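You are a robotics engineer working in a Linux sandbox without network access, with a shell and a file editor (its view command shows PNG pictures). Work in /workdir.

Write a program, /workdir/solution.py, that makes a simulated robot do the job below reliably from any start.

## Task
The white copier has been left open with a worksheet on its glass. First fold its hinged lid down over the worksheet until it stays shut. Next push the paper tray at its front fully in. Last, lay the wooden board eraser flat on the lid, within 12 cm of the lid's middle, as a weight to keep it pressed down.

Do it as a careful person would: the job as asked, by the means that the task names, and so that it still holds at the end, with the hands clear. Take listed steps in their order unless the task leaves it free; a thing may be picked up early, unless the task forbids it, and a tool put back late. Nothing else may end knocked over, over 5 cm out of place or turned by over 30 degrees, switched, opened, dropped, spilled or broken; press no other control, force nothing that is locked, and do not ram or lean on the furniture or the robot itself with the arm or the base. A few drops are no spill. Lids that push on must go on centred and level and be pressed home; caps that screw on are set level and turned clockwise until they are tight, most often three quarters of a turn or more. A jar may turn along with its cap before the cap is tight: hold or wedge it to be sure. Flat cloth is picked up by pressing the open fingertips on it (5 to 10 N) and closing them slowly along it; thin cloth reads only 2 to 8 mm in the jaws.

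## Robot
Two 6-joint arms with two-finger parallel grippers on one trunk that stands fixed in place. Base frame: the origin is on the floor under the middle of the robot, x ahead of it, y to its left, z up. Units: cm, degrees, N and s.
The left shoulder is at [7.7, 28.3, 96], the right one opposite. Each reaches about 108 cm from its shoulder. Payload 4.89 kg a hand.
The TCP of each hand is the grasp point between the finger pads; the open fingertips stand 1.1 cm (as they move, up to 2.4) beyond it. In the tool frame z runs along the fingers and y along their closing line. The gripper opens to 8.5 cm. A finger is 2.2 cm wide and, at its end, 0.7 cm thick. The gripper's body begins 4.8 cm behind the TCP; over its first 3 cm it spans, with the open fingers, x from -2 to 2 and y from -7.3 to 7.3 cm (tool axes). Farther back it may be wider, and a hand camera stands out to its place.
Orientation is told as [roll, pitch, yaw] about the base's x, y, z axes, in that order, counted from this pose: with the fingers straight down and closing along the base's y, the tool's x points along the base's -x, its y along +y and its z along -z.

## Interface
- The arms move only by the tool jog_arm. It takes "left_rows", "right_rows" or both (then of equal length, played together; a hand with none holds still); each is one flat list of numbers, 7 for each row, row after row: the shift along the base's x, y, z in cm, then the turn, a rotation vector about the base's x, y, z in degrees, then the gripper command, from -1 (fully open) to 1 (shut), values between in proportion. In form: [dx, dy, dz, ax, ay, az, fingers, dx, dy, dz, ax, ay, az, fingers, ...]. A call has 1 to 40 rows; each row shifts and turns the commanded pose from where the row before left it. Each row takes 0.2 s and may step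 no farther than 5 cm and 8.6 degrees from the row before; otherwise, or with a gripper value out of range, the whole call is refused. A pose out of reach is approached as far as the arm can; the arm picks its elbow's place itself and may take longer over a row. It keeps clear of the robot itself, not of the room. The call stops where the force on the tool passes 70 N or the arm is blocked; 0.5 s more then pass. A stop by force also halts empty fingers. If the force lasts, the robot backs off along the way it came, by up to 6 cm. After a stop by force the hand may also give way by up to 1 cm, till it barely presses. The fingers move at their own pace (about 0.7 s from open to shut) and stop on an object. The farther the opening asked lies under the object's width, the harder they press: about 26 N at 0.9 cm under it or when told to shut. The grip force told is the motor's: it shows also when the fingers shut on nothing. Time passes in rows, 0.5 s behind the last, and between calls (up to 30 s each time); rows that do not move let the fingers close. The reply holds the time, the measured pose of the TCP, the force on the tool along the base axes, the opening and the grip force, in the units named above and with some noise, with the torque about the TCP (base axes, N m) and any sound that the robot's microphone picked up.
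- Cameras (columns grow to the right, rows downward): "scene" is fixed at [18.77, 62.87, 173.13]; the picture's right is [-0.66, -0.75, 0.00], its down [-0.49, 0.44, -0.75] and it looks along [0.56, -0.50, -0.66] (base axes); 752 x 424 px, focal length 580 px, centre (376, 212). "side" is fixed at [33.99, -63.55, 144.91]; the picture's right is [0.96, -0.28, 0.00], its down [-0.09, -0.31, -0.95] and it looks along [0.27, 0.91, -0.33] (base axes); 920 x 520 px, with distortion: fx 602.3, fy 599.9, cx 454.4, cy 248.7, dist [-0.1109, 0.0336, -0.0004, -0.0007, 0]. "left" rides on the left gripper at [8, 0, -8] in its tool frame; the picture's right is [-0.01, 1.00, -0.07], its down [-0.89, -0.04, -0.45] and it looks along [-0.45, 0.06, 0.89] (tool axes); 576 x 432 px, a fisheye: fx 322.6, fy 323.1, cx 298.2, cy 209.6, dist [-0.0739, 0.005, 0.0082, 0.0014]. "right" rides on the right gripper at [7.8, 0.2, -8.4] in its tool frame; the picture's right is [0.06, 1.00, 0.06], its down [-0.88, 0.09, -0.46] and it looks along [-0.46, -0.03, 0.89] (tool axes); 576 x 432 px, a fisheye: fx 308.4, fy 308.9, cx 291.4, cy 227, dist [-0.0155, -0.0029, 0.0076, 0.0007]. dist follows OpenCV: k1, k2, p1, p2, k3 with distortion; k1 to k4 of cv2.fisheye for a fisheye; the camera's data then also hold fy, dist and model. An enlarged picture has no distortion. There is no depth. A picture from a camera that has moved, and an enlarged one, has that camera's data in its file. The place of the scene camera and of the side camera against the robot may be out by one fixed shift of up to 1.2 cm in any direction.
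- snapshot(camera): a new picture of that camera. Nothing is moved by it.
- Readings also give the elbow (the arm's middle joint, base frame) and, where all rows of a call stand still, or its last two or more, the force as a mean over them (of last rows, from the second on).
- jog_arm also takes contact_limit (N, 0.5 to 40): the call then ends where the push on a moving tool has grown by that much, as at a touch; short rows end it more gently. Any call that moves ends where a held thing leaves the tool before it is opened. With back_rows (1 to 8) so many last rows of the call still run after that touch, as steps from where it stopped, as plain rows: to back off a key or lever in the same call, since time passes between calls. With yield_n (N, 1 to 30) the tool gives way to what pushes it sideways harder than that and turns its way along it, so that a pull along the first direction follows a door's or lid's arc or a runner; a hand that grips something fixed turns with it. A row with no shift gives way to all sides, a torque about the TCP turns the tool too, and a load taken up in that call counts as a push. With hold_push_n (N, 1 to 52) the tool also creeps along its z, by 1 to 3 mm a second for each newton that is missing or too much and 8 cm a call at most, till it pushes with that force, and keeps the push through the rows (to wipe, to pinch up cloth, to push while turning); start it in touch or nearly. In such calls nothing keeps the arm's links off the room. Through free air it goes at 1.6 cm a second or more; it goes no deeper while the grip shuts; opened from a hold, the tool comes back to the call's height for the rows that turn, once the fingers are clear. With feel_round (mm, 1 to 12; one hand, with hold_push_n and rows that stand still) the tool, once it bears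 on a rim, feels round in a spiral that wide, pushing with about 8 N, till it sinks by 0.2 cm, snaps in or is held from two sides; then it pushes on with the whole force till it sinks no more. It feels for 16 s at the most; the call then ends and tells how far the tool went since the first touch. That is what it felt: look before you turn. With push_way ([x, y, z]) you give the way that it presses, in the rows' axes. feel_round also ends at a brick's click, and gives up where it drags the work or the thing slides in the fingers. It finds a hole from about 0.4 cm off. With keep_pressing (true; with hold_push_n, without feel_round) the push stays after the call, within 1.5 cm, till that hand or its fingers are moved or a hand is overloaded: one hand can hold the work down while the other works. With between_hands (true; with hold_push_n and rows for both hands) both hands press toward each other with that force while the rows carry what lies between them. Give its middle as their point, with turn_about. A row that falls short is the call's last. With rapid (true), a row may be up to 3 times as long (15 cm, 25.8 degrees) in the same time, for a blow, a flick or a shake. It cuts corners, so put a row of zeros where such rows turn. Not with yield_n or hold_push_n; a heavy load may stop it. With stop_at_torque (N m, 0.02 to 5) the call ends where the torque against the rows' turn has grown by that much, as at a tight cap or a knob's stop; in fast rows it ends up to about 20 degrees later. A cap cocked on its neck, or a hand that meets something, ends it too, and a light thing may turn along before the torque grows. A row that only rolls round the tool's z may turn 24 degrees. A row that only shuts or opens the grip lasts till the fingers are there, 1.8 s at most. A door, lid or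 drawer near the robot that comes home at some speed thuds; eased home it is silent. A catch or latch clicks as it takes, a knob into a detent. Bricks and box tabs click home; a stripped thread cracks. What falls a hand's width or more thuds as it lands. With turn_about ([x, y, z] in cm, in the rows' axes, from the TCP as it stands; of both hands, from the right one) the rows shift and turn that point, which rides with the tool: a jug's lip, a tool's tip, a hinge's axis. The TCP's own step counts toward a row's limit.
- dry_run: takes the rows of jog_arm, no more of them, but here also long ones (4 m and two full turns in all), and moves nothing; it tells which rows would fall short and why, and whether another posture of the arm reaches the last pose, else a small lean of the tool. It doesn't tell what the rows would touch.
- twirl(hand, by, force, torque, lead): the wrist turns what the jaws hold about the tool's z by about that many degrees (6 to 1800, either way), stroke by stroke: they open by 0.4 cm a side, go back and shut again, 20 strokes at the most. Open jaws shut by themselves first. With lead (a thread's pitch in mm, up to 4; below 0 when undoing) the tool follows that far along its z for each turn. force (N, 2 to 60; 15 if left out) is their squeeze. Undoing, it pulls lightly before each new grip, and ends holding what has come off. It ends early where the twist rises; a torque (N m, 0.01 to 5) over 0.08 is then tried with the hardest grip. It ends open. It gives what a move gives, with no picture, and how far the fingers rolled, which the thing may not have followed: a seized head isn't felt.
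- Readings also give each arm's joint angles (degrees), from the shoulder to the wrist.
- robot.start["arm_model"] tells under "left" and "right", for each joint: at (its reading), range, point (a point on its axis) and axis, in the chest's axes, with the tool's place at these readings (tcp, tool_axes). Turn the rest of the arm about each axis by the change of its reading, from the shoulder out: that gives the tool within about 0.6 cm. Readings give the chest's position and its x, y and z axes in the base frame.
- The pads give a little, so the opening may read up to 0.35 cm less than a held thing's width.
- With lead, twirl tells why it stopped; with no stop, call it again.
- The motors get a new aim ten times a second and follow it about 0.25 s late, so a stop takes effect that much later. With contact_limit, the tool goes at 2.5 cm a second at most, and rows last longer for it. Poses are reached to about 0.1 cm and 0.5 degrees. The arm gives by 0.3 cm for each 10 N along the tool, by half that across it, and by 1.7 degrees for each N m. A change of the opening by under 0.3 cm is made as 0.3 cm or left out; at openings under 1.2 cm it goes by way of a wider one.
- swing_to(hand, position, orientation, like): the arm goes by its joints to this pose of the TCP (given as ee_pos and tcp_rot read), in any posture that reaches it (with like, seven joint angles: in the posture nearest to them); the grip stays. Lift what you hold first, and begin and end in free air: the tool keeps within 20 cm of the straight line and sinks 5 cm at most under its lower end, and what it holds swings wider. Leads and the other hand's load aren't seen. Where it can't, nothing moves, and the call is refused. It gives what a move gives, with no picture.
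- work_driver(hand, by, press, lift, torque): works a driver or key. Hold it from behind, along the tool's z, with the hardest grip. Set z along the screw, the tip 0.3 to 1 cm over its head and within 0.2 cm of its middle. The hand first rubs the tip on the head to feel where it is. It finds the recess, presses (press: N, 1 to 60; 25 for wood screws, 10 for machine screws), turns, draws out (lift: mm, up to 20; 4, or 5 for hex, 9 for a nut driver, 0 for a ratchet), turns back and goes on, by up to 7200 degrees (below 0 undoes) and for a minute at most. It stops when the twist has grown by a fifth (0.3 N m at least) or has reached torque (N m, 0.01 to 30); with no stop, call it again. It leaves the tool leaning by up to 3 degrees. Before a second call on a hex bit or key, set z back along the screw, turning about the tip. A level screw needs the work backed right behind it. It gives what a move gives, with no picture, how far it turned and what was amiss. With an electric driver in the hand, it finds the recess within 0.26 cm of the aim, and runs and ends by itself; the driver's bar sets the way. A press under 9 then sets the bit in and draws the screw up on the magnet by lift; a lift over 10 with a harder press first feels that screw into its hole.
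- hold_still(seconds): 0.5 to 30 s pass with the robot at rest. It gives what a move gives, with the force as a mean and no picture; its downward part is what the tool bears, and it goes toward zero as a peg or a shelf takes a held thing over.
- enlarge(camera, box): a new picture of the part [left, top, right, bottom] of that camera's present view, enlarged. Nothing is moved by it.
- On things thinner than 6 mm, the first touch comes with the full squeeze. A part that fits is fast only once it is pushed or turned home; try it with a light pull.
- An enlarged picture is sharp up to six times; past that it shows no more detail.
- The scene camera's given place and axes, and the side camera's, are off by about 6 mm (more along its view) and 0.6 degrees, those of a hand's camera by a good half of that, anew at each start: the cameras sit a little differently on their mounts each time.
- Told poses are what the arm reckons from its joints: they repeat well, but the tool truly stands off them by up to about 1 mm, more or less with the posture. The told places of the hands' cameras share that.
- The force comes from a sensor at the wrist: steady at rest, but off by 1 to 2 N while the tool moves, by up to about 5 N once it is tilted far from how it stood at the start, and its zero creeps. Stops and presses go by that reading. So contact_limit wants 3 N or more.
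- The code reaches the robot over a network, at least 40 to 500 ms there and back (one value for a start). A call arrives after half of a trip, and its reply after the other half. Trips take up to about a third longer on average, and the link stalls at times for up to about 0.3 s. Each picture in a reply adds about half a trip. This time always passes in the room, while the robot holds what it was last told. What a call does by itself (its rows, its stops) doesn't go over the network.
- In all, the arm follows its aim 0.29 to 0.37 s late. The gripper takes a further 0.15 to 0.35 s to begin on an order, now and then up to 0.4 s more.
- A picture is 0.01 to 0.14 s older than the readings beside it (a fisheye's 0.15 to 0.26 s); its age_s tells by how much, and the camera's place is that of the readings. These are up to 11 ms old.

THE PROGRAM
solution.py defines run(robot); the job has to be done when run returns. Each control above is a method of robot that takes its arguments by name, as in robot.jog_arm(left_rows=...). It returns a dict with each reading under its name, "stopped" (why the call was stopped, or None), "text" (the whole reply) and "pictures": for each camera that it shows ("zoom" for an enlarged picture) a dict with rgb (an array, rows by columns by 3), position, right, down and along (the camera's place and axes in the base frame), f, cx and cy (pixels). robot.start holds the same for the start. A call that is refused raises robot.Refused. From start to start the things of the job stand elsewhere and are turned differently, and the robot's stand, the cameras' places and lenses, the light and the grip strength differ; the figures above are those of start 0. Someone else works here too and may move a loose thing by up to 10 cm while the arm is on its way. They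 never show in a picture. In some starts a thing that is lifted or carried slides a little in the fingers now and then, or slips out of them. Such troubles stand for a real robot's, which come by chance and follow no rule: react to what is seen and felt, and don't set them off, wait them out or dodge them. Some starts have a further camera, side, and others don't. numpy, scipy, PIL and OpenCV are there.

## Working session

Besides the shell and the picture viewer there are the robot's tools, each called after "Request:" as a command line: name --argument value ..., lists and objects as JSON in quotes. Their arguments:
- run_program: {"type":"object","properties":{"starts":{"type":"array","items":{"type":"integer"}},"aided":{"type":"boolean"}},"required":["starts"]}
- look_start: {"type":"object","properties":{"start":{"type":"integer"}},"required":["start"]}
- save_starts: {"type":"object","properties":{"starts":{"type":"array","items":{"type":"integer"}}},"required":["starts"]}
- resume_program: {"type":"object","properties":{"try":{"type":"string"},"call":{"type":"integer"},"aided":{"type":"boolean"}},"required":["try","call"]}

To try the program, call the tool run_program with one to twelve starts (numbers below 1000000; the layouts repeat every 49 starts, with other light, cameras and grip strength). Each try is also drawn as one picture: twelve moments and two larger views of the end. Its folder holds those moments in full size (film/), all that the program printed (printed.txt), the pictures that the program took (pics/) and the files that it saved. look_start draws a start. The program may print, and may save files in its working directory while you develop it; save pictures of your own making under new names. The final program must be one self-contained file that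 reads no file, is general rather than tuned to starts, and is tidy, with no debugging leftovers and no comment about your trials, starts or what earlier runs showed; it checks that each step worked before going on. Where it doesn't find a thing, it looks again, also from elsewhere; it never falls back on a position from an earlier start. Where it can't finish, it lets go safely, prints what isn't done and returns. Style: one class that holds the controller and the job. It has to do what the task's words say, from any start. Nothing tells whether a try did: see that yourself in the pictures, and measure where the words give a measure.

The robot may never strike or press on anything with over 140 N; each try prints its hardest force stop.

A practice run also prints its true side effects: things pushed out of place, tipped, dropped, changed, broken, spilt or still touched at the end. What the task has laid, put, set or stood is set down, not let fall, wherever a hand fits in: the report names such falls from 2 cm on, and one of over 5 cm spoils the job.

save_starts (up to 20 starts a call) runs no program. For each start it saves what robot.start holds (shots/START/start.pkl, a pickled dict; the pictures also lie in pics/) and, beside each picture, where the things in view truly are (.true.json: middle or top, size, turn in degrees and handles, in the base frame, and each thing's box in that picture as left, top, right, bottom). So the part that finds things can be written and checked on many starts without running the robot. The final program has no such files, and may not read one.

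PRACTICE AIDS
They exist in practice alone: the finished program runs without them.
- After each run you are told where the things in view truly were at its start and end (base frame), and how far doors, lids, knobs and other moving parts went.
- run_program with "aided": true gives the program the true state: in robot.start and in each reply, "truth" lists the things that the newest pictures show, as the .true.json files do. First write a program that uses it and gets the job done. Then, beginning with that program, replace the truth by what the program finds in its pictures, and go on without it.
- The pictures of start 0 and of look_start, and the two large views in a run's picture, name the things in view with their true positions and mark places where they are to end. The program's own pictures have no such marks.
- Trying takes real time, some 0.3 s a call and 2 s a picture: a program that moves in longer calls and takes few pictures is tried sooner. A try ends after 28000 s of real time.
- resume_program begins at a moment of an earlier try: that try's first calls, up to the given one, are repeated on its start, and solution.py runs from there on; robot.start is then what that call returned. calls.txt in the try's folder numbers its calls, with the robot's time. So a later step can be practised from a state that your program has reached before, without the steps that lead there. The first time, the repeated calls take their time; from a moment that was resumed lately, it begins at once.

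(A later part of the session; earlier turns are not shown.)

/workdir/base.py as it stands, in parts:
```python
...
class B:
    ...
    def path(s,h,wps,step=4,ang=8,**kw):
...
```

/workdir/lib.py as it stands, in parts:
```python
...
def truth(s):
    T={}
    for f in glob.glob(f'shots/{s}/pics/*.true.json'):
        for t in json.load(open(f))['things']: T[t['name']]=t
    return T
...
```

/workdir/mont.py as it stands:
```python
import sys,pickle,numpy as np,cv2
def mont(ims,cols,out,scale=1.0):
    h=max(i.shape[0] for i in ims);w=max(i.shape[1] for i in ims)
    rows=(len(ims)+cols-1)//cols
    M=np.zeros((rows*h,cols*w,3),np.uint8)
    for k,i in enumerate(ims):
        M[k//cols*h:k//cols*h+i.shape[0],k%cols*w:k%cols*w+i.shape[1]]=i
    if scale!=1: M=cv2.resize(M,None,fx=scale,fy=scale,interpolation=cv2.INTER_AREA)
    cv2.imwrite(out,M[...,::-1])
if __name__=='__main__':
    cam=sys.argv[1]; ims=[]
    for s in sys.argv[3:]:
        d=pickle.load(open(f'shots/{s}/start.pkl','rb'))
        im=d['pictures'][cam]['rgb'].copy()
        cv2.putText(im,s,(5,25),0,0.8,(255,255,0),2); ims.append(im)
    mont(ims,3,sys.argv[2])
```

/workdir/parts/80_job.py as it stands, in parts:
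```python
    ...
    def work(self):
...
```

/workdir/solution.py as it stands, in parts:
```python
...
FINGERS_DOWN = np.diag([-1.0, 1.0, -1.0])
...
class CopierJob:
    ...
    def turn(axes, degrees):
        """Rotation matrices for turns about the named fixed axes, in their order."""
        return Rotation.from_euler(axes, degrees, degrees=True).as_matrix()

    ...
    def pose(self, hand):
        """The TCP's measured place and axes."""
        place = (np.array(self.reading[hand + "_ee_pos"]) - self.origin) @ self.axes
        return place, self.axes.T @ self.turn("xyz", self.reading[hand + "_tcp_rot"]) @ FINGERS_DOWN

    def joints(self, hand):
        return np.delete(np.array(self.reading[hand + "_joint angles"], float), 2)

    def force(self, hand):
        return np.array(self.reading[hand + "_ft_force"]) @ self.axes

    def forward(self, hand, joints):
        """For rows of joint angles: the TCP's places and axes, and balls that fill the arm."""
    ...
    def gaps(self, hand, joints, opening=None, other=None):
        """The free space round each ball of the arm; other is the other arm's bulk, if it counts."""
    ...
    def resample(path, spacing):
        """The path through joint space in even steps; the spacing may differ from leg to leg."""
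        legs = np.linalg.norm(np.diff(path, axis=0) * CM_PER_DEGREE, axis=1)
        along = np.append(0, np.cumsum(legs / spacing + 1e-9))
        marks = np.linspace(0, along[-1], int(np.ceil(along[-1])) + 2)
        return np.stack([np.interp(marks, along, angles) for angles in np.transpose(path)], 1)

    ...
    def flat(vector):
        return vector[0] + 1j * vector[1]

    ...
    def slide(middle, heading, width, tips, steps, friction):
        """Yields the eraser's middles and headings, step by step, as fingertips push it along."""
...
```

```bash
cd /workdir && cat parts/45_view.py parts/50_copier_steps.py parts/60_grasp.py
```

```text
    # ---------------------------------------------------------------- going to look

    def viewpoints(self, hand, target, distance):
        """Postures from which the hand's camera sees the target past the fingers, and their merits."""
        lens, along = self.mount[hand]
        angles = self.grid(range(-150, 181, 30), range(-40, 41, 10), range(-40, 41, 10))
        turns = self.turn("zyx", angles) @ FINGERS_DOWN
        sights = turns @ self.turn("y", 8) @ along
        joints, possible = self.inverse(hand, target - distance * sights - turns @ lens, turns)
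        possible &= ~self.hidden(target, target - distance * sights, [COPIER_BOX])
        joints, sights = joints[possible], sights[possible]
        if not len(joints):
            return joints, np.zeros(0)
        travel = np.linalg.norm((joints - self.joints(hand)) * CM_PER_DEGREE, axis=1)
        room = self.gaps(hand, joints).min(1)
        return joints[room > 2], (np.minimum(room, 5) - travel / 60 - 8 * sights[:, 2])[room > 2]

    def survey(self, hand, target):
        """Look down on a place; the first time twice, with the hand turned about, to learn how its camera sits."""
        joints, merits = self.viewpoints(hand, target, 33)
        if not len(joints):
            return []
        chosen = [merits.argmax()]
        if hand not in self.surveyed:
            sides = self.forward(hand, joints)[1][:, :, 0]
            chosen.append((merits - 3 * sides @ sides[chosen[0]]).argmax())
        self.make_way(hand, joints[chosen])
        views = []
        for posture in joints[chosen]:
            self.go(hand, posture)
            views.append(self.look(hand))
        self.surveyed.add(hand)
        self.fit_copier(views)
        return views

    def find_copier(self):
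        """Look ahead with both hands, and then to the sides, till the open copier is found."""
        views = [self.view(camera, picture) for camera, picture in self.robot.start["pictures"].items()]
        for pitch, yaw in ((-20, 0), (-25, 30), (-25, -30), (-35, 0)):
            self.origin, self.axes = np.zeros(3), np.eye(3)
            for hand in HANDS:
                (place,), (turn,) = self.forward(hand, self.home[hand])[:2]
                tilted = self.turn("yz", (pitch, yaw)) @ turn
                place = place + (tilted - turn) @ Z * TOOL_LENGTH / 2
                if self.inverse(hand, place, tilted)[1][0]:
                    self.line(hand, place, tilted, step=2.0)
            views += self.look_round()
            self.views, self.camera_error = [], {camera: np.zeros(6) for camera in self.camera_error}
            self.spot_copier(views)
            if self.fit_copier(views, (12, 12, 8, 4, 3)) > 0.62:
                self.lid_angle = self.see_lid(views)
                for view in views:
                    view["lid_angle"] = self.lid_angle
                self.tray_out = self.see_tray(views)
                return
        raise RuntimeError("the copier is not to be seen")

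    def find_eraser(self):
        """Look for the eraser beside the copier, on it and on its far side, with either hand."""
        for target in (STRIP_SIGHT, STRIP_SIGHT - 4 * X - 2 * Y, LID_MIDDLE + Z, LID_MIDDLE + 36 * Y):
            for hand in sorted(HANDS, key=lambda h: (h not in self.surveyed, h != self.working)):
                views = self.survey(hand, target)
                if views:
                    self.see_eraser(views)
                if self.eraser:
                    return
        raise RuntimeError("the eraser is not to be seen")

    # ---------------------------------------------------------------- the lid and the tray

    def lid_stroke(self):
        """The hand and the postures that lead the lid's free edge down along its arc."""
        angles = np.radians(np.linspace(min(self.lid_angle + 12, 86), 4, 16))
        arc = (LID_LENGTH - 2.3) * np.stack([-np.cos(angles), 0 * angles, np.sin(angles)], 1)
        slope, yaw, aside = self.grid(range(25, 76, 10), range(-45, 46, 15), (-8, 0, 8)).T
        tips = arc + (LID_MIDDLE[1] + aside)[:, None, None] * Y
        turns = self.turn("yz", np.column_stack([slope - 90, yaw]))[:, None] @ FINGERS_DOWN
        angle, self.lid_angle = self.lid_angle, 0.0
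        try:
            return self.best_stroke(tips, turns, abs(slope - 55) / 30 + abs(yaw) / 25 + abs(aside) / 15, -Z, 0.6)
        finally:
            self.lid_angle = angle

    def shut_lid(self):
        """Fold the lid down with the closed fingertips and press it home."""
        hand, path = self.lid_stroke()
        self.begin_stroke(hand, path)
        stopped = self.jog(hand, *self.forward(hand, self.resample(path, 1.5)[1:])[:2])
        short = np.inf if stopped else self.press_home(hand, -Z, -LID_MIDDLE[2])
        self.shift(hand, 3 * Z if stopped else 7 * Z - X)
        views = self.look_round()
        self.lid_angle = self.see_lid(views)
        if abs(short) > 1.4 or self.lid_angle > 5:
            raise RuntimeError("the lid did not stay shut")
        self.lid_angle, self.felt_height = 0.0, self.origin[2] + short
        self.fit_copier([dict(view, lid_angle=0.0) for view in views])

    def tray_stroke(self):
        """The hand and the postures that push the tray in; the fingers may begin steeper than they end."""
        ahead = np.append(np.linspace(self.tray_out + 3.5, 0.8, 6), 0)
        styles = self.grid(range(-150, 181, 30), (20, 35, 65, 95), (20, 35, 50, 65), range(-60, 61, 15), (-3, 0, 3))
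        spin, first, last, yaw, aside = styles.T[..., None]
        slopes = last + (first - last) * ahead / ahead[0]
        tips = TRAY_HANDLE + np.stack(np.broadcast_arrays(-ahead, aside, -np.maximum(slopes - 55, 0) / 33), -1)
        angles = np.stack(np.broadcast_arrays(spin, slopes - 90, yaw), -1)
        turns = (self.turn("zyz", angles.reshape(-1, 3)) @ FINGERS_DOWN).reshape(*tips.shape, 3)
        drawbacks = np.maximum(first, last) / 50 + abs(yaw) / 50 + abs(np.sin(np.radians(spin))) / 2 + abs(aside) / 10
        out, self.tray_out = self.tray_out, -3.0
        try:
            return self.best_stroke(tips, turns, drawbacks[:, 0], X, 0.3)
        finally:
            self.tray_out = out

    def push_tray(self):
        """Push the tray in by its handle till it stands against its stop."""
        hand, path = self.tray_stroke()
        self.begin_stroke(hand, path)
        self.follow(hand, path[:-1], limit=35)
        short = self.press_home(hand, X, TRAY_HANDLE[0])
        self.shift(hand, -2 * X)
        self.jog(hand, *self.forward(hand, self.resample([self.joints(hand), path[3], path[2]], 1.5)[1:])[:2])
        views = self.look_round()
        if short < -0.9:  # the copier itself may have given way, which outdates the earlier views
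            self.views = []
        self.fit_copier(views, (10, 6, 3))
        self.tray_out = max(self.see_tray(views), short)
        if short > 0.6 or self.tray_out > 1.4:
            raise RuntimeError("the tray did not go fully in")
        self.tray_out = 0.0

    # ---------------------------------------------------------------- choosing a grasp

    def footprint(self, eraser):
        """The eraser's foot point, its heading as a turn about z, its width and its height."""
        middle, axes = eraser
        width, height = ERASER[1:] if abs(axes[2, 2]) > 0.7 else ERASER[:0:-1]
        heading = self.turn("z", np.degrees(np.arctan2(axes[1, 0], axes[0, 0])))
        return middle - height / 2 * Z, heading, width, height

    def grasp_poses(self, eraser, styles):
        """TCP poses and held widths for grasp styles: rows of flip, pitch, roll, shift along, across, up."""
        foot, heading, width, height = self.footprint(eraser)
        turns = heading @ self.turn("zyx", styles[:, :3]) @ FINGERS_DOWN
        roll = np.radians(styles[:, 2])
        spans = width * np.cos(roll) + (height - 0.8) * abs(np.sin(roll))
        tips = styles[:, 3:].copy()
        tips[:, 2] += 0.65 - 0.8 * abs(roll) + HALF_FINGER * abs(turns[:, 2, 0]) + (spans / 2 + 0.7) * abs(np.sin(roll))
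        tips[:, 1] += (height / 2 + 0.4 - tips[:, 2]) * np.tan(roll)
        return foot + tips @ heading.T - self.finger_reach(spans)[:, None] * turns[..., 2], turns, spans

    def rate_grasps(self, eraser, styles):
        """The best of these grasps with either hand: its merit, free space, hand, style and opening."""
        places, turns, spans = self.grasp_poses(eraser, styles)
        openings = np.minimum(np.round(2 * (spans + 1.7 + 2 * abs(styles[:, 4]))) / 2, WIDE_OPEN)
        flaw = (((styles[:, 1:] / (80, 24, 5.5, 2.2, 1.3)) ** 2).sum(1) + (styles[:, 2] / 26) ** 6
                + abs(styles[:, 2]) * (styles[:, 5] / 10 + abs(styles[:, 4]) / 60))
        options = []
        for hand, opening in itertools.product(HANDS, np.unique(openings)):
            rows = np.flatnonzero(openings == opening)
            room = self.room_at(hand, places[rows], turns[rows], opening)
            above = places[rows] + self.way_out(turns[rows])
            room = np.minimum(room, self.room_at(hand, above, turns[rows], opening))
            room[~self.inverse(hand, above + 8.5 * Z, turns[rows])[1]] -= 1.0
            merit = 2 * np.minimum(room, 0.5) + np.clip(room, 0.5, 1.2) + 0.3 * np.clip(room - 1.2, 0, 1) - 1
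            merit -= 0.6 * flaw[rows]
            best = merit.argmax()
            options.append((merit[best], room[best], hand, styles[rows[best]], opening))
        return max(options, key=lambda option: option[0])

    def best_grasp(self, eraser):
        styles = self.grid((0, 180), range(-56, 57, 8), range(-24, 25, 3), (-3.6, -1.8, 0, 1.8, 3.6), (-1, 0, 1), (0, 0.5))
        rough = self.rate_grasps(eraser, styles)[3]
        return self.rate_grasps(eraser, rough + self.grid([0], range(-6, 7, 2), np.arange(-2, 2.1, 0.5),
                                                          (-0.5, 0, 0.5), [0], [0]))

    @staticmethod
    def way_out(turns):
        """The shift, upward in the plane of the pads, that takes the fingers off the eraser."""
        across = turns[..., 1]
        return 4.5 * (Z - across * across[..., 2:])

    # ---------------------------------------------------------------- choosing a nudge
    # Places and headings on the shelf are complex numbers here: x + iy.

    @staticmethod
    def flat(vector):
        return vector[0] + 1j * vector[1]

    @staticmethod
    def slide(middle, heading, width, tips, steps, friction):
        """Yields the eraser's middles and headings, step by step, as fingertips push it along."""
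        corner = np.array([ERASER[0], width]) / 2 - EDGE_RADIUS
        while True:
            tips = tips + steps
            local = (tips - middle) / heading
            core = np.clip(local.real, -corner[0], corner[0]) + 1j * np.clip(local.imag, -corner[1], corner[1])
            normal = np.exp(1j * np.angle(core - local))
            lever, motion = 1j * core / normal / DRAG_RADIUS, steps / heading / normal
            force = motion - lever * (lever.conj() * motion).real / (1 + abs(lever) ** 2)
            force = 1 + 1j * np.clip(force.imag / np.maximum(force.real, 1e-6), -friction, friction)
            spin = (lever.conj() * force).real
            amount = np.maximum(EDGE_RADIUS + TIP_RADIUS - abs(core - local), 0) / np.maximum(1 + spin * lever.real, 0.3)
            middle = middle + amount * force * normal * heading
            heading = heading * np.exp(1j * amount * spin / DRAG_RADIUS)
            yield middle, heading

    def survey_strip(self):
        """Places and headings on the shelf, with the merit of the best grasp of the eraser there."""
        styles = self.grid((0, 180), np.arange(-48, 49, 12), np.arange(-15, 16, 3), (-3, 0, 3), [0], [0])
        spots = self.grid(np.arange(-23, -7, 3), (-28.4, -29.6, -30.8), range(0, 180, 15))
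        merit = [self.rate_grasps((np.array([x, y, SHELF_Z + ERASER[2] / 2]), self.turn("z", yaw)), styles)[0]
                 for x, y, yaw in spots]
        merit = np.clip(merit, -1.5, 1.2).reshape(-1, 12)
        merit = 0.6 * merit + 0.2 * (np.roll(merit, 1, 1) + np.roll(merit, -1, 1))
        return self.flat(spots.T), np.exp(1j * np.radians(spots[:, 2])), merit.ravel()

    def nudge_poses(self, eraser, spots, styles, up=0.0):
        """TCP poses with the shut fingertips at spots beside the eraser; a style is spin, pitch, wrist's y."""
        foot, _, _, height = self.footprint(eraser)
        x, y, z, spin, pitch, wrist = np.broadcast_arrays(spots.real, spots.imag, foot[2] + height - 0.7 + up, *styles.T)
        reach = self.finger_reach(0.0) - 0.7
        lean = np.degrees(np.arcsin(np.clip((y - wrist) / (TOOL_LENGTH + reach), -1, 1)))
        turns = self.turn("zxy", np.column_stack([spin, lean, pitch])) @ FINGERS_DOWN
        return np.column_stack([x, y, z]) - reach * turns[..., 2], turns

    def nudge_gains(self, eraser):
        """Straight pushes from all round the eraser, as start, end and what each gains for a grasp."""
        width = self.footprint(eraser)[2]
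        middle, heading = self.flat(eraser[0]), self.flat(eraser[1][:, 0])
        goals, goal_headings, merits = self.strip = self.strip or self.survey_strip()

        def worth(middles, headings):
            way = abs(middles[:, None] - goals) + ERASER[0] / 2 * abs((headings[:, None] / goal_headings).imag)
            inmost = middles.imag + (ERASER[0] * abs(headings.imag) + width * abs(headings.real)) / 2
            risks = inmost - STRIP[3] + 0.3, STRIP[2] + 2.3 - middles.imag, STRIP[0] + 4.5 - middles.real
            return (merits - 0.15 * way).max(1) - np.maximum(risks, 0).sum(0)

        sides = [(sign * (along + 0.5j * width), sign * 1j) for along in np.arange(-5, 5.1, 1.25) for sign in (-1, 1)]
        sides += [(sign * (ERASER[0] / 2 + 1j * across), sign) for across in (-2, -1, 0, 1, 2) for sign in (-1, 1)]
        starts, ways = np.transpose([(middle + heading * (point + (TIP_RADIUS + 0.8) * normal),
                                      -heading * normal * np.exp(1j * np.radians(slant)))
                                     for point, normal in sides for slant in range(-54, 55, 9)])
        trials = [self.slide(middle, heading, width, starts + 1j * ways * miss, 0.2 * ways, friction)
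                  for miss, friction in ((-0.4, 0.15), (0.4, 0.15), (0, 0.5))]
        now, pushes = worth(np.array([middle]), np.array([heading])), []
        for step, *outcomes in zip(range(1, 46), *trials):
            if step % 5 == 0 and step >= 10:
                gains = np.mean([worth(*outcome) for outcome in outcomes], 0) - now - step / 1000
                pushes += zip(starts, starts + 0.2 * step * ways, gains)
        return sorted(pushes, key=lambda push: -push[2])

    def best_nudge(self, eraser):
        """The best push that a hand has room for: hand, style, start and end. None if there is none."""
        styles = self.grid(range(-150, 181, 30), range(-60, 31, 10), (-32, -30, *np.arange(-28.5, -20, 0.6), -18))
        at_start, best = {}, (0.0, None)
        for (start, end, gain), hand in itertools.product(self.nudge_gains(eraser), HANDS):
            if gain < best[0]:
                break
            if (start, hand) not in at_start:
                room = self.room_at(hand, *self.nudge_poses(eraser, start, styles), 0.0)
                at_start[start, hand] = styles[room > LEAST_ROOM], room[room > LEAST_ROOM]
            fitting, room = at_start[start, hand]
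            if not len(room):
                continue
            for spot, up in ((start, NUDGE_HOVER), ((start + end) / 2, 0), (end, 0), (end, NUDGE_HOVER)):
                room = np.minimum(room, self.room_at(hand, *self.nudge_poses(eraser, spot, fitting, up), 0.0))
            merit = gain * (room > LEAST_ROOM) * (0.8 + np.minimum(room, 1.2) - (fitting[:, 1] / 90) ** 2) / 2
            if merit.max() > best[0]:
                best = merit.max(), (hand, fitting[merit.argmax()], start, end)
        return best[1]
```

```bash
cd /workdir && cat parts/70_eraser_steps.py parts/80_job.py; echo ------; cat aided_tail.py; echo -----; cat dev.py; echo ----; cat sim.py
```

```text
    # ---------------------------------------------------------------- moving the eraser

    @staticmethod
    def apart(one, two):
        """How far the eraser's ends lie apart between two of its poses."""
        return (np.linalg.norm(one[0] - two[0])
                + ERASER[0] / 2 * np.linalg.norm(np.cross(one[1][:, 0], two[1][:, 0])))

    def hover(self, hand, place, turn, opening):
        """Go over the eraser and look at it again; tells whether it still lies as it was seen."""
        expected, self.working = self.eraser, hand
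        if hand not in self.surveyed:
            self.survey(hand, STRIP_SIGHT)
        joints = self.inverse(hand, place, turn)[0]
        self.make_way(hand, np.vstack([joints, *self.gate(hand, joints[0])]))
        if self.gaps(hand, self.joints(hand), opening).min() < 1.0:
            self.leave_strip(hand)
        self.set_jaws(hand, opening)
        self.go(hand, joints[0])
        self.see_eraser([self.look(hand)], trusted=True)
        return self.eraser is not None and self.apart(self.eraser, expected) < 0.7

    def leave_strip(self, hand):
        way = self.gate(hand, self.joints(hand))
        if way:
            self.go(hand, way[-1])

    def nudge(self, hand, style, start, end):
        """Push the eraser along the shelf with the shut fingertips."""
        planned = self.eraser
        places, turns = self.nudge_poses(planned, np.linspace(start, end, int(abs(end - start) / 0.35) + 1), style)
        if not self.hover(hand, places[0] + NUDGE_HOVER * Z, turns[0], 0.0):
            return
        if not self.line(hand, places[0], turns[0], step=0.4, contact_limit=5):
            self.jog(hand, places[1:], turns[1:], contact_limit=8)
            self.shift(hand, places[0] - places[1])
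        self.line(hand, np.array([*self.pose(hand)[0][:2], places[0, 2] + NUDGE_HOVER]))
        self.see_eraser([self.look(hand)])

    def holds(self, hand):
        return self.asked[hand] == 0 and self.opening[hand] > ERASER[2] - 0.8

    def pick(self, hand, style, opening):
        """Take the eraser by its long sides and raise it a little."""
        (place,), (turn,), _ = self.grasp_poses(self.eraser, style[None])
        if not self.hover(hand, place + self.way_out(turn), turn, opening):
            return
        (place,), (turn,), (span,) = self.grasp_poses(self.eraser, style[None])
        above = place + self.way_out(turn)
        self.line(hand, above, turn, contact_limit=7)
        self.line(hand, place, turn, step=0.4, contact_limit=7)
        if np.linalg.norm(self.pose(hand)[0] - place) < 0.7:
            self.set_jaws(hand, span - 1.0, rows=6)
            self.set_jaws(hand, 0.0)
            if self.holds(hand) and self.opening[hand] < span + 0.9:
                self.held[hand] = (self.eraser[0] - self.pose(hand)[0]) @ turn * (1, 0, 1), turn.T @ self.eraser[1]
                self.note_eraser(None)
            else:
                self.set_jaws(hand, opening)
        self.line(hand, above, turn, step=0.5, contact_limit=15)
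        if not self.held:
            self.see_eraser([self.look(hand)])

    def lay_pose(self, hand):
        """The TCP's pose that has the held eraser level on the lid, near the lid's middle."""
        middle, axes = self.held[hand]
        turn = self.pose(hand)[1]
        across = axes[:, abs(axes[1]).argmax()]
        up = turn @ np.cross(axes[:, 0], across)
        level = Rotation.align_vectors([Z], [up * np.sign(up[2])])[0].as_matrix() @ turn
        height = self.footprint((middle, level @ axes))[3]
        choices = self.grid((0, -2, -4, -6), (-6, -3, 0, 3, 6), range(-90, 91, 10))
        turns = self.turn("z", choices[:, 2:]) @ level
        places = LID_MIDDLE + choices * (1, 1, 0) + height / 2 * Z - turns @ middle
        room = np.minimum(self.room_at(hand, places + 3.5 * Z, turns) - 3.5, self.room_at(hand, places, turns))
        bend = self.inverse(hand, places + 3.5 * Z, turns)[0][:, 2]
        merit = (3 * np.minimum(room, 0) - np.hypot(*choices[:, :2].T) / 8 - abs(choices[:, 2]) / 90
                 + np.minimum(bend, 30) / 30 - np.linalg.norm(places - self.pose(hand)[0], axis=1) / 20)
        if room[merit.argmax()] < -1.5:
            raise RuntimeError("the lid's middle is out of reach")
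        return places[merit.argmax()], turns[merit.argmax()]

    def carry(self, hand):
        """Take the held eraser, low over the lid, to above where it is to lie."""
        (place, turn), (end, end_turn) = self.pose(hand), self.lay_pose(hand)
        end = end + 3.5 * Z
        corner = np.array([*place[:2], max(end[2], place[2])]), turn
        places, turns = map(np.concatenate, zip(self.between((place, turn), corner, 2),
                                                self.between(corner, (end, end_turn), 5)))
        joints, possible = self.inverse(hand, places, turns)
        return self.follow(hand, self.plan(hand, joints[-1], joints[:-1][possible[:-1]], berth=3.0), limit=12)

    def lay(self, hand):
        """Carry the eraser over the lid, set it down till it bears there, and let go."""
        for _ in range(4):
            if not self.holds(hand):
                break
            self.see_held(hand)
            place, turn = self.lay_pose(hand)
            if np.linalg.norm((self.pose(hand)[0] - place)[:2]) > 6:
                self.carry(hand)
                continue
            self.line(hand, place + 2.5 * Z, turn, contact_limit=8)
            for limit in (7, 15):
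                if self.holds(hand) and self.pose(hand)[0][2] > place[2] + 0.4:
                    self.line(hand, place - 1.2 * Z, turn, step=0.15, contact_limit=limit)
            if self.pose(hand)[0][2] < place[2] + 1.2:
                break
        else:
            raise RuntimeError("the eraser could not be brought down on the lid")
        self.let_go(hand)
        self.see_eraser([self.look(hand)])

    def let_go(self, hand):
        """Open the fingers, if they still hold the eraser, and lift them off it."""
        (place, turn), (middle, axes) = self.pose(hand), self.held.pop(hand)
        if self.holds(hand):
            self.set_jaws(hand, min(self.opening[hand] + 2.0, WIDE_OPEN), rows=6)
            self.shift(hand, self.way_out(turn), contact_limit=15)
            self.note_eraser((place + turn @ middle, turn @ axes))
            self.eraser = None

    def eraser_is_laid(self):
        middle, axes = self.eraser
        return (abs(axes[2, 2]) > 0.95 and abs(middle[2] - ERASER[2] / 2) < 0.7
                and np.linalg.norm((middle - LID_MIDDLE)[:2]) < 10.0)

    def lay_eraser(self):
        """Bring the eraser onto the lid; where no hand fits round it, first nudge it to a better place."""
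        nudges = 0
        for _ in range(12):
            if self.held:
                self.lay(self.working)
            if self.eraser is None:
                self.find_eraser()
            if self.eraser_is_laid():
                return
            merit, room, *grasp = self.best_grasp(self.eraser)
            cramped = merit < 0.5 - 0.15 * nudges or room < 0.8 - 0.06 * nudges
            nudge = self.best_nudge(self.eraser) if cramped and nudges < 6 and self.eraser[0][2] < 0 else None
            if nudge:
                nudges += 1
                self.nudge(*nudge)
            elif room > 0.1:
                self.pick(*grasp)
            else:
                raise RuntimeError("no hand fits in beside the eraser")
        raise RuntimeError("the eraser did not come to lie on the lid")

    # ---------------------------------------------------------------- the job

    def withdraw(self):
        """Set down what is still held, and take both hands back to where they began."""
        for hand in list(self.held):
            if self.holds(hand):
                self.shift(hand, (SHELF_Z - self.pose(hand)[0][2]) * Z, step=0.3, contact_limit=6)
            self.let_go(hand)
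        for hand in sorted(HANDS, key=lambda h: h != self.working):
            if self.box_distance(self.pose(hand)[0][None], [COPIER_BOX, OUTPUT_SHELF])[0] < 22:
                self.make_way(hand, self.home[hand][None])
                self.go(hand, self.home[hand])

    def attempt(self, step, tries):
        """Do a step, again if it goes wrong. Returns what was amiss the last time, or None."""
        trouble = None
        for _ in range(tries):
            try:
                return step()
            except (RuntimeError, self.robot.Refused) as error:
                trouble = str(error)
        return trouble

    def work(self):
        trouble = self.attempt(self.find_copier, 1)
        if trouble:
            print(f"Nothing is done: {trouble}.")
            return
        steps = {"shut the lid": self.shut_lid, "push the tray in": self.push_tray,
                 "lay the eraser on the lid": self.lay_eraser}
        for index, step in enumerate(steps.values()):
            trouble = self.attempt(step, 3)
            if trouble:
                print(f"Not done: {', '.join(list(steps)[index:])} ({trouble}).")
                break
        trouble = self.attempt(self.withdraw, 3)
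        if trouble:
            print(f"Not done: take the hands clear ({trouble}).")


def run(robot):
    CopierJob(robot).work()
------

import pickle,time,traceback
np.set_printoptions(precision=2,suppress=True,linewidth=200)
class Spy:
    def __init__(s,r): s.r=r;s.start=r.start;s.Refused=r.Refused;s.job=None
    def __getattr__(s,n):
        def f(**k):
            out=getattr(s.r,n)(**k);j=s.job
            if n=='jog_arm':
                h=[a for a in k if a.endswith('rows')][0][:-5];old=j.reading;j.reading=out
                extra=[l[:70] for l in out['text'].split('\n') if not l.startswith(('left','right','chest','t:'))]
                print('  %.1f'%out['t'],h[0],len(k[h+'_rows'])//7,j.pose(h)[0],'F',j.force(h).round(1),'op',out[h+'_opening'],'gap %.2f'%j.gaps(h,j.joints(h)).min(),*extra);j.reading=old
            if n=='dry_run' and 'short' in out['text']: print('  DRY',out['text'][:300])
            return out
        return f
class Dev(CopierJob):
    def things(s,r):
        t=r['truth'];return {x['name']:x for x in (t['things'] if isinstance(t,dict) else t)}
    def look(s,c,kind='look'):
        r=s.robot.snapshot(camera=c);s.log.append((kind,c,r['pictures'][c],s.things(r).get('board eraser'),dict(s.reading,pictures=0)))
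    def fit_copier(s,v=None):
        if v is None:
            print('felt',s.felt_height-s.origin[2]);s.log.append(('felt',s.felt_height))
            for c in s.camera_error: s.look(c,'lid')
    def push_tray(s):
        super().push_tray()
        for c in s.camera_error: s.look(c,'tray')
        s.survey('right',STRIP_SIGHT)
    def begin_stroke(s,h,path): print('STROKE',h,Rotation.from_matrix(s.forward(h,path[[0,-1]])[1]@FINGERS_DOWN).as_euler('zyz',degrees=True).round().tolist());super().begin_stroke(h,path)
    def press_home(s,*a): r=super().press_home(*a);print('short',r);return r
    def hover(s,h,*a):
        if h not in s.surveyed: s.survey(h,STRIP_SIGHT)
        return super().hover(h,*a)
    def see_eraser(s,cams):
        r=s.robot.snapshot(camera=cams[0]);e=s.things(r).get('board eraser');s.log.append(('see',cams[0],r['pictures'][cams[0]],e,dict(s.reading,pictures=0)))
        if e is None: print('not seen');s.note_eraser(None);return
        E=((np.array(e['centre'])-s.origin)@s.axes,s.axes.T@s.turn('z',e['yaw']))
        print('eraser',E[0],'%.0f'%((e['yaw']-s.yaw+90)%180-90),e['tilt']);s.note_eraser(E)
    def see_held(s,h):
        r=s.robot.snapshot(camera=h);e=s.things(r).get('board eraser');s.log.append(('held',h,r['pictures'][h],e,dict(s.reading,pictures=0)))
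        p,R=s.pose(h);print('held',s.held[h][0],((np.array(e['centre'])-s.origin)@s.axes-p)@R,e['tilt'])
    def find_eraser(s):
        for c in ('right','scene','side'):
            s.see_eraser([c])
            if s.eraser is not None: return
    def nudge(s,*a):
        print('NUDGE',a[0],a[1],np.round(a[2:],2));e=s.eraser;N=int(abs(a[3]-a[2])/.1);g=s.slide(s.flat(e[0]),s.flat(e[1][:,0]),4.6,np.array([a[2]]),np.array([(a[3]-a[2])/N]),.15)
        for _ in range(N): m,h=next(g)
        super().nudge(*a);print('expected',m.round(2),'%.0f'%((np.degrees(np.angle(h[0]))+90)%180-90));s.pushes.append((e,a,s.eraser))
    def pick(s,*a): print('PICK',*a);return super().pick(*a)
    def plan(s,h,*a,**k):
        t=time.process_time();p=super().plan(h,*a,**k);print('  plan',len(p),'%.1fs'%(time.process_time()-t),'room %.2f'%s.gaps(h,s.resample(p,.7)).min());return p
def run(robot):
    spy=Spy(robot);j=Dev(spy);spy.job=j;T=j.things(robot.start);j.log=[];j.pushes=[];j.eraser=None
    j.origin=np.array(T['copier lid']['pivot']);d=j.origin-T['copier paper tray']['handles'][0]
    j.yaw=np.degrees(np.arctan2(d[1],d[0]));j.axes=j.turn('z',j.yaw)
    j.lid_angle=T['copier lid']['now'];j.tray_out=T['copier paper tray']['now']
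    try:
        j.shut_lid();print('TRAY');j.push_tray();j.lay_eraser()
    except Exception: print(traceback.format_exc()[-600:])
    pickle.dump(j.pushes,open('pushes.pkl','wb'));print(' '*3000)
    pickle.dump((j.origin,j.axes,j.log),open('log.pkl','wb'))
-----
from lib import *
import glob,time
def source(): return ''.join(open(f).read() for f in sorted(glob.glob('/workdir/parts/*.py')))
exec(source(),globals())
class Fake:
    class Refused(Exception): pass
    def __init__(s,st): s.start=st
def job(s):
    j=CopierJob(Fake(start(s)));o,y=frame(s);j.origin=o;j.axes=Rz(y)
    e=truth(s)['board eraser']
    return j,((np.array(e['centre'])-o)@j.axes,Rz(np.radians(e['yaw'])-y))
names=['up']*5+['elb']+['fore']*8+['bump','cap']+['w1']*3+['w2']*2+['w3a','w3b','w3c','w3d']+[n for n in ['tip','pad','pad2','spr','palm','base']+['cpl']*5 for _ in range(4)]+['cam','brk']+['blk']*4
def worst(g,n=4):
    b={}
    for k,v in zip(names,g): b[k]=min(v,b.get(k,99))
    return ' '.join('%s %.2f'%kv for kv in sorted(b.items(),key=lambda kv:kv[1])[:n])
RUNS=[r for r in sorted(glob.glob('runs/016_*'))]+['runs/015_start%d'%s for s in (22,14,8)]
def logged(j,run):
    """views of a logged run: (kind, view, eraser truth, reading)"""
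    out=[];felt=None
    for l in pickle.load(open(run+'/log.pkl','rb'))[2]:
        if l[0]=='felt': felt=l[1];continue
        j.reading=l[4];j.lid_angle=0.;j.opening={h:float(np.clip(l[4][h+'_opening'],0,8.5)) for h in HANDS}
        out.append((l[0],j.view(l[1],l[2]),l[3],l[4]))
    return out,felt
----
"""Offline kinematic stand-in: runs the planning of the whole job with true places."""
from dev import *
from multiprocessing import Pool
import traceback
def yaw(e): return (np.degrees(np.arctan2(e[1][1,0],e[1][0,0]))+90)%180-90
class Sim(CopierJob):
    def setpose(s,h,p,R):
        s.reading=dict(s.reading);q,ok=s.inverse(h,p,R)
        s.reading[h+'_ee_pos']=s.axes@p+s.origin
        s.reading[h+'_tcp_rot']=Rotation.from_matrix(s.axes@R@FINGERS_DOWN.T).as_euler('xyz',degrees=True)
        s.reading[h+'_joint angles']=np.insert(q[0],2,0)
    def jog(s,h,places,turns,check=False,**o):
        turns=np.broadcast_to(turns,(len(places),3,3));s.t+=.2*len(places)+.8
        for p,R in zip(places,turns):
            if h in s.held and 'contact_limit' in o and p[1]>-20 and (p+R@s.held[h][0])[2]<1.65: return 'touch'
            s.setpose(h,p,R)
        if check and not (s.phase=='tray' and places[-1][2]<0 and places[0][2]<0):
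            g=s.gaps(h,s.inverse(h,places,turns)[0],other=s.bulk(s.other(h),s.joints(s.other(h))))
            if g.min()<s.least[0]: s.least=(g.min(),s.phase,worst(g.min(0),1))
    def set_jaws(s,h,op,rows=1):
        s.asked[h]=op;s.opening[h]=op if not s.span or op>s.span else s.span
    def press_home(s,h,way,home):
        p,R=s.pose(h);s.setpose(h,p+way*(home-(p+s.fingertip(R,way))@way),R);s.out+=' '+h[0];return 0.
    def fit_copier(s,*a,**k): pass
    def see_eraser(s,c=None): s.note_eraser(s.E)
    find_eraser=see_eraser
    def look(s,c): pass
    def push_tray(s): super().push_tray();s.phase='survey';s.survey('right',STRIP_SIGHT)
    def see_held(s,h): pass
    def hover(s,*a):
        if a[0] not in s.surveyed: s.survey(a[0],STRIP_SIGHT)
        sp,s.span=s.span,0;r=super().hover(*a);s.span=sp;return r
    def nudge(s,h,st,a,b):
        s.phase='nudge';s.out+=' |%s %s %.0fcm|'%(h[0],st.round(0).astype(int).tolist(),abs(b-a));super().nudge(h,st,a,b);e=s.E;r=s.r
        N=int(abs(b-a)/.1);g=s.slide(s.flat(e[0])+r.normal(0,.2)+1j*r.normal(0,.2),s.flat(e[1][:,0]),4.6,np.array([a]),np.array([(b-a)/N]),r.uniform(.1,.6))
        for _ in range(N): m,hd=next(g)
        s.E=(np.array([m[0].real,m[0].imag,-10.5]),Rz(np.angle(hd[0])));s.see_eraser()
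    def best_grasp(s,e):
        g=super().best_grasp(e);s.out+=' (%.1f %.1f %.0f) m%.2f r%.2f'%(*e[0][:2],yaw(e),g[0],g[1]);return g
    def pick(s,h,st,op):
        s.phase='pick';s.out+=' PICK %s %s'%(h[0],st.round(1).tolist());s.span=s.grasp_poses(s.eraser,st[None])[2][0];return super().pick(h,st,op)
    def lay(s,h):
        s.phase='lay';p,R=s.lay_pose(h);s.E=(p+R@s.held[h][0],R@s.held[h][1]);super().lay(h);s.span=0;s.out+=' LAID %.0f'%np.linalg.norm((s.E[0]-LID_MIDDLE)[:2])
def one(a):
    s,k=a;_,e=job(s);j=Sim(Fake(start(s)));j.origin,j.axes=_.origin,_.axes;r=j.r=np.random.default_rng(100*s+k);t=time.process_time()
    while k:
        e=(np.array([r.uniform(-22,-10),r.uniform(-31.5,-26),-10.5]),Rz(r.uniform(0,np.pi)))
        if e[0][1]+5.5*abs(e[1][1,0])+2.3*abs(e[1][0,0])<-22.8: break
    T=truth(s);j.lid_angle=T['copier lid']['now'];j.tray_out=T['copier paper tray']['now']
    j.E=e;j.span=0;j.t=0;j.out='%d/%d'%(s,k);j.least=(9,'','')
    try:
        j.phase='lid';j.shut_lid();j.phase='tray';j.push_tray();j.lay_eraser()
    except RuntimeError as x: j.out+=' FAIL %s %s'%(j.phase,x)
    except Exception: j.out+=traceback.format_exc()
    return j.out+' least %.2f %s %s'%j.least+' cpu %.0fs t %.0f'%(time.process_time()-t,j.t)
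if __name__=='__main__':
  S=eval(sys.argv[1]);K=eval(sys.argv[2]) if len(sys.argv)>2 else [0]
  with Pool(2) as p:
    for o in p.imap(one,[(s,k) for k in K for s in S]): print(o,flush=True)
```

```bash
cd /workdir && cat lib.py | head -60; cat > dev_tail.py <<'EOF'


import pickle,time,traceback
np.set_printoptions(precision=2,suppress=True,linewidth=200)
class Spy:
    def __init__(s,r): s.r=r;s.start=r.start;s.Refused=r.Refused;s.job=None;s.truth={}
    def note(s,r):
        t=r.get('truth')
        if t: s.truth.update({x['name']:x for x in (t['things'] if isinstance(t,dict) else t)})
    def __getattr__(s,n):
        def f(**k):
            try: out=getattr(s.r,n)(**k)
            except s.Refused as e: print('  REFUSED',n,e);raise
            j=s.job;s.note(out)
            if n=='jog_arm':
                h=[a for a in k if a.endswith('rows')][0][:-5];old=j.reading;j.reading=out
                extra=[l[:70] for l in out['text'].split('\n') if not l.startswith(('left','right','chest','t:'))]
                print('  %.1f'%out['t'],h[0],len(k[h+'_rows'])//7,j.pose(h)[0],'F',j.force(h).round(1),'op',out[h+'_opening'],'gap %.2f'%j.gaps(h,j.joints(h)).min(),k.get('contact_limit',''),*extra);j.reading=old
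            if n=='dry_run' and 'short' in out['text']: print('  DRY',out['text'][:300])
            return out
        return f
class Dev(CopierJob):
    def state(s):
        return dict(origin=s.origin,axes=s.axes,camera_error={k:v.copy() for k,v in s.camera_error.items()},lid_angle=s.lid_angle,tray_out=s.tray_out,eraser=s.eraser,held=dict(s.held),opening=dict(s.opening),asked=dict(s.asked),felt_height=s.felt_height,reading=dict(s.reading,pictures=0))
    def view(s,c,p):
        s.log.append((c,p,s.state(),dict(s.robot.truth)));print('   view',len(s.log)-1,c);return super().view(c,p)
    def show(s,e): return 'None' if e is None else '%s %.0f tilt %.0f'%(e[0],(np.degrees(np.arctan2(e[1][1,0],e[1][0,0]))+90)%180-90,np.degrees(np.arccos(min(1,abs(e[1][2,2])))))
    def true_eraser(s):
        e=s.robot.truth.get('board eraser')
        return '' if e is None else ' TRUE '+s.show(((np.array(e['centre'])-s.origin)@s.axes,s.axes.T@s.turn('z',e['yaw'])))+' %s'%e['tilt']
    def fit_copier(s,*a,**k):
        t=time.process_time();r=super().fit_copier(*a,**k);T=s.robot.truth
        print('COPIER share %.2f'%r,s.origin,'%.2f'%np.degrees(np.arctan2(s.axes[1,0],s.axes[0,0])),('err',(s.origin-T['copier lid']['pivot'])@s.axes) if 'copier lid' in T else '','%.1fs'%(time.process_time()-t));return r
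    def see_lid(s,v): r=super().see_lid(v);print('LID',r,s.robot.truth.get('copier lid',{}).get('now'));return r
    def see_tray(s,v): r=super().see_tray(v);print('TRAY %.1f'%r,s.robot.truth.get('copier paper tray',{}).get('now'));return r
    def begin_stroke(s,h,path): print('STROKE',h,Rotation.from_matrix(s.forward(h,path[[0,-1]])[1]@FINGERS_DOWN).as_euler('zyz',degrees=True).round().tolist());super().begin_stroke(h,path)
    def press_home(s,*a): r=super().press_home(*a);print('SHORT %.2f'%r);return r
    def fit_eraser(s,*a,**k):
        r=super().fit_eraser(*a,**k);print('    fit',s.show(r.pose),'shown',r.shown,'share %.2f backing %.1f'%(r.share,r.backing));return r
    def see_eraser(s,*a,**k): super().see_eraser(*a,**k);print('ERASER',s.show(s.eraser),s.true_eraser())
    def see_held(s,h):
        b=s.held[h];super().see_held(h);p,R=s.pose(h);print('HELD',b[0],s.held[h][0],s.show((p+R@s.held[h][0],R@s.held[h][1])),s.true_eraser())
    def survey(s,h,t): print('SURVEY',h,t);return super().survey(h,t)
    def best_grasp(s,e): t=time.process_time();g=super().best_grasp(e);print('GRASP merit %.2f room %.2f'%g[:2],*g[2:],'%.1fs'%(time.process_time()-t));return g
    def nudge(s,*a):
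        e=s.eraser;N=int(abs(a[3]-a[2])/.1);g=s.slide(s.flat(e[0]),s.flat(e[1][:,0]),4.6,np.array([a[2]]),np.array([(a[3]-a[2])/N]),.15)
        for _ in range(N): m,h=next(g)
        print('NUDGE',a[0],a[1],np.round(a[2:],2),'expected',m.round(2),'%.0f'%((np.degrees(np.angle(h[0]))+90)%180-90));super().nudge(*a)
    def pick(s,*a): print('PICK');return super().pick(*a)
    def lay(s,*a): print('LAY');return super().lay(*a)
    def withdraw(s,*a): print('WITHDRAW');return super().withdraw(*a)
    def plan(s,h,*a,**k):
        t=time.process_time();p=super().plan(h,*a,**k);print('  plan',len(p),'%.1fs'%(time.process_time()-t),'room %.2f'%s.gaps(h,s.resample(p,.7)).min());return p
    def attempt(s,step,tries):
        def f():
            try: return step()
            except Exception as e: print('TROUBLE',repr(e));raise
        return super().attempt(f,tries)
def run(robot):
    spy=Spy(robot);spy.note(robot.start);j=Dev(spy);spy.job=j;j.log=[]
    try: j.work()
    except Exception: print('CRASH',traceback.format_exc()[-1200:])
    print('END t',j.reading['t']);print(' '*3000)
    pickle.dump((robot.start,j.log),open('log.pkl','wb'))
EOF
cat > build.sh <<'EOF'
#!/bin/sh
cd /workdir
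if [ "$1" = final ]; then cat parts/*.py > solution.py; else cat parts/*.py dev_tail.py > solution.py; fi
python -c "import ast;ast.parse(open('/workdir/solution.py').read())"
EOF
chmod +x build.sh; ./build.sh; ls runs | tail -3; df -h . | tail -1
```

```text
import json,glob,pickle,os,sys
import numpy as np,cv2
from mont import mont
def truth(s):
    T={}
    for f in glob.glob(f'shots/{s}/pics/*.true.json'):
        for t in json.load(open(f))['things']: T[t['name']]=t
    return T
def start(s): return pickle.load(open(f'shots/{s}/start.pkl','rb'))
def Rz(a): c,s=np.cos(a),np.sin(a); return np.array([[c,-s,0],[s,c,0],[0,0,1.]])
def frame_of(T):
    l=T['copier lid'];tr=T['copier paper tray']
    o=np.array(l['pivot']); d=o-np.array(tr['handles'][0])
    return o,np.arctan2(d[1],d[0])
def frame(s): return frame_of(truth(s))
def project(c,P):
    P=np.asarray(P,float)-c['position']
    x=P@c['right'];y=P@c['down'];z=P@c['along']
    m=c.get('model');fy=c.get('fy',c['f'])
    if m=='fisheye':
        r=np.hypot(x,y)+1e-12;t=np.arctan2(r,z);k=c['dist']
        td=t*(1+k[0]*t**2+k[1]*t**4+k[2]*t**6+k[3]*t**8)
        a=x/r*td;b=y/r*td
    else:
        a=x/z;b=y/z
        if m=='radial':
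            k1,k2,p1,p2,k3=c['dist'];r2=a*a+b*b;g=1+k1*r2+k2*r2**2+k3*r2**3
            a,b=a*g+2*p1*a*b+p2*(r2+2*a*a),b*g+p1*(r2+2*b*b)+2*p2*a*b
    return np.stack([c['f']*a+c['cx'],fy*b+c['cy']],-1)
def ortho(c,o,yaw,org,du,dv,w,h):
    R=Rz(yaw);U,V=np.meshgrid(np.arange(w),np.arange(h))
    P=np.array(org)+U[...,None]*np.array(du)+V[...,None]*np.array(dv)
    p=project(c,P@R.T+o).astype(np.float32)-0.5
    return cv2.remap(c['rgb'],p[...,0],p[...,1],cv2.INTER_CUBIC)
def ray(c,uv):
    uv=np.asarray(uv,float)
    a=(uv[...,0]-c['cx'])/c['f'];b=(uv[...,1]-c['cy'])/c.get('fy',c['f']);m=c.get('model')
    if m=='fisheye':
        td=np.hypot(a,b)+1e-12;t=td.copy();k=c['dist']
        for _ in range(20): t=td/(1+k[0]*t**2+k[1]*t**4+k[2]*t**6+k[3]*t**8)
        d=np.stack([a/td*np.sin(t),b/td*np.sin(t),np.cos(t)],-1)
    else:
        if m=='radial':
            k1,k2,p1,p2,k3=c['dist'];x,y=a,b
            for _ in range(20):
                r2=x*x+y*y;g=1+k1*r2+k2*r2**2+k3*r2**3
                x,y=(a-2*p1*x*y-p2*(r2+2*x*x))/g,(b-p1*(r2+2*y*y)-2*p2*x*y)/g
            a,b=x,y
        d=np.stack([a,b,np.ones_like(a)],-1);d/=np.linalg.norm(d,axis=-1,keepdims=True)
    return d@np.array([c['right'],c['down'],c['along']])
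def local(c,o,C):
    c=dict(c);c['position']=(c['position']-o)@C
    for k in('right','down','along'): c[k]=c[k]@C
    return c
def tri(obs):
    A=np.zeros((3,3));b=np.zeros(3)
    for c,uv in obs:
        d=ray(c,np.array(uv)+.5);M=np.eye(3)-np.outer(d,d);A+=M;b+=M@c['position']
    return np.linalg.solve(A,b)
def hit(c,uv,ax,v):
016_start2
016_start20
016_start21
/dev/vda        252G  2.1G   80G   3% /
```

Request:
run_program --starts '[1,0,5]' --aided true

```text
start 1: the program ran to its end; ended at 293 s after 124 calls; force stops 0; side effects: none; picture: runs/017_start1/film.png
truly, at the start (base frame, cm): copier lid middle [82.4, -30.0, 102.6], turned to 52.5 degrees (shut 0.0, open 80.0); copier paper tray middle [62.3, -27.9, 80.5], slid to 10.0 (shut 0.0, open 22.0); board eraser middle [74.0, -55.8, 81.2], turned 62.0 degrees
truly, at the end (base frame, cm): copier lid middle [77.6, -30.5, 90.8], turned to -0.0 degrees (shut 0.0, open 80.0); copier paper tray middle [72.2, -26.8, 80.5], slid to 0.0 (shut 0.0, open 22.0); board eraser middle [77.7, -30.2, 93.4], turned 62.0 degrees
truly, parts that move: copier lid turns from 0 (shut) to 80 (open) degrees: 52.5 at the start, -0 to 52.5 on the way, -0 at the end; copier paper tray slides from 0 (shut) to 220 (open) mm: 100 at the start, -0 to 100 on the way, 0 at the end; copier power key slides from 0 (shut) to 3 (open) mm: -0 at the start, -0 to -0 on the way, -0 at the end; copier copy key slides from 0 (shut) to 3 (open) mm: -0 at the start, -0 to -0 on the way, -0 at the end

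start 0: the program ran to its end; ended at 162 s after 72 calls; force stops 0; side effects: none; picture: runs/017_start0/film.png
truly, at the start (base frame, cm): copier lid middle [78.2, 34.4, 102.5], turned to 50.0 degrees (shut 0.0, open 80.0); copier paper tray middle [61.9, 24.2, 80.9], slid to 9.38 (shut 0.0, open 22.0); board eraser middle [89.5, 10.6, 81.6], turned -92.0 degrees
truly, at the end (base frame, cm): copier lid middle [75.1, 31.3, 91.2], turned to -0.0 degrees (shut 0.0, open 80.0); copier paper tray middle [68.6, 30.8, 80.9], slid to 0.0 (shut 0.0, open 22.0); board eraser middle [74.9, 31.7, 93.8], turned -92.0 degrees
truly, parts that move: copier lid turns from 0 (shut) to 80 (open) degrees: 50 at the start, -0 to 50 on the way, -0 at the end; copier paper tray slides from 0 (shut) to 220 (open) mm: 93.8 at the start, -0 to 93.8 on the way, 0 at the end; copier copy key slides from 0 (shut) to 3 (open) mm: -0 at the start, -0 to -0 on the way, -0 at the end; copier power key slides from 0 (shut) to 3 (open) mm: -0 at the start, -0 to -0 on the way, -0 at the end

start 5: the program ran to its end; ended at 198 s after 86 calls; force stops 0; side effects: none; picture: runs/017_start5/film.png
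truly, at the start (base frame, cm): copier lid middle [92.7, -18.6, 103.2], turned to 55.7 degrees (shut 0.0, open 80.0); copier paper tray middle [72.5, -15.7, 80.6], slid to 9.51 (shut 0.0, open 22.0); board eraser middle [91.6, -43.6, 81.3], turned 2.0 degrees; framed tulip picture middle [79.7, -57.0, 133.3], turned -176.0 degrees
truly, at the end (base frame, cm): copier lid middle [87.2, -19.0, 90.9], turned to -0.0 degrees (shut 0.0, open 80.0); copier paper tray middle [82.0, -15.1, 80.6], slid to 0.0 (shut 0.0, open 22.0); board eraser middle [87.2, -18.9, 93.5], turned 87.0 degrees; framed tulip picture middle [79.7, -57.0, 133.3], turned -176.0 degrees
truly, parts that move: copier lid turns from 0 (shut) to 80 (open) degrees: 55.7 at the start, -0 to 55.7 on the way, -0 at the end; copier paper tray slides from 0 (shut) to 220 (open) mm: 95.1 at the start, -0 to 95.1 on the way, 0 at the end; copier power key slides from 0 (shut) to 3 (open) mm: -0 at the start, -0 to -0 on the way, -0 at the end; copier copy key slides from 0 (shut) to 3 (open) mm: -0 at the start, -0 to -0 on the way, -0 at the end
```

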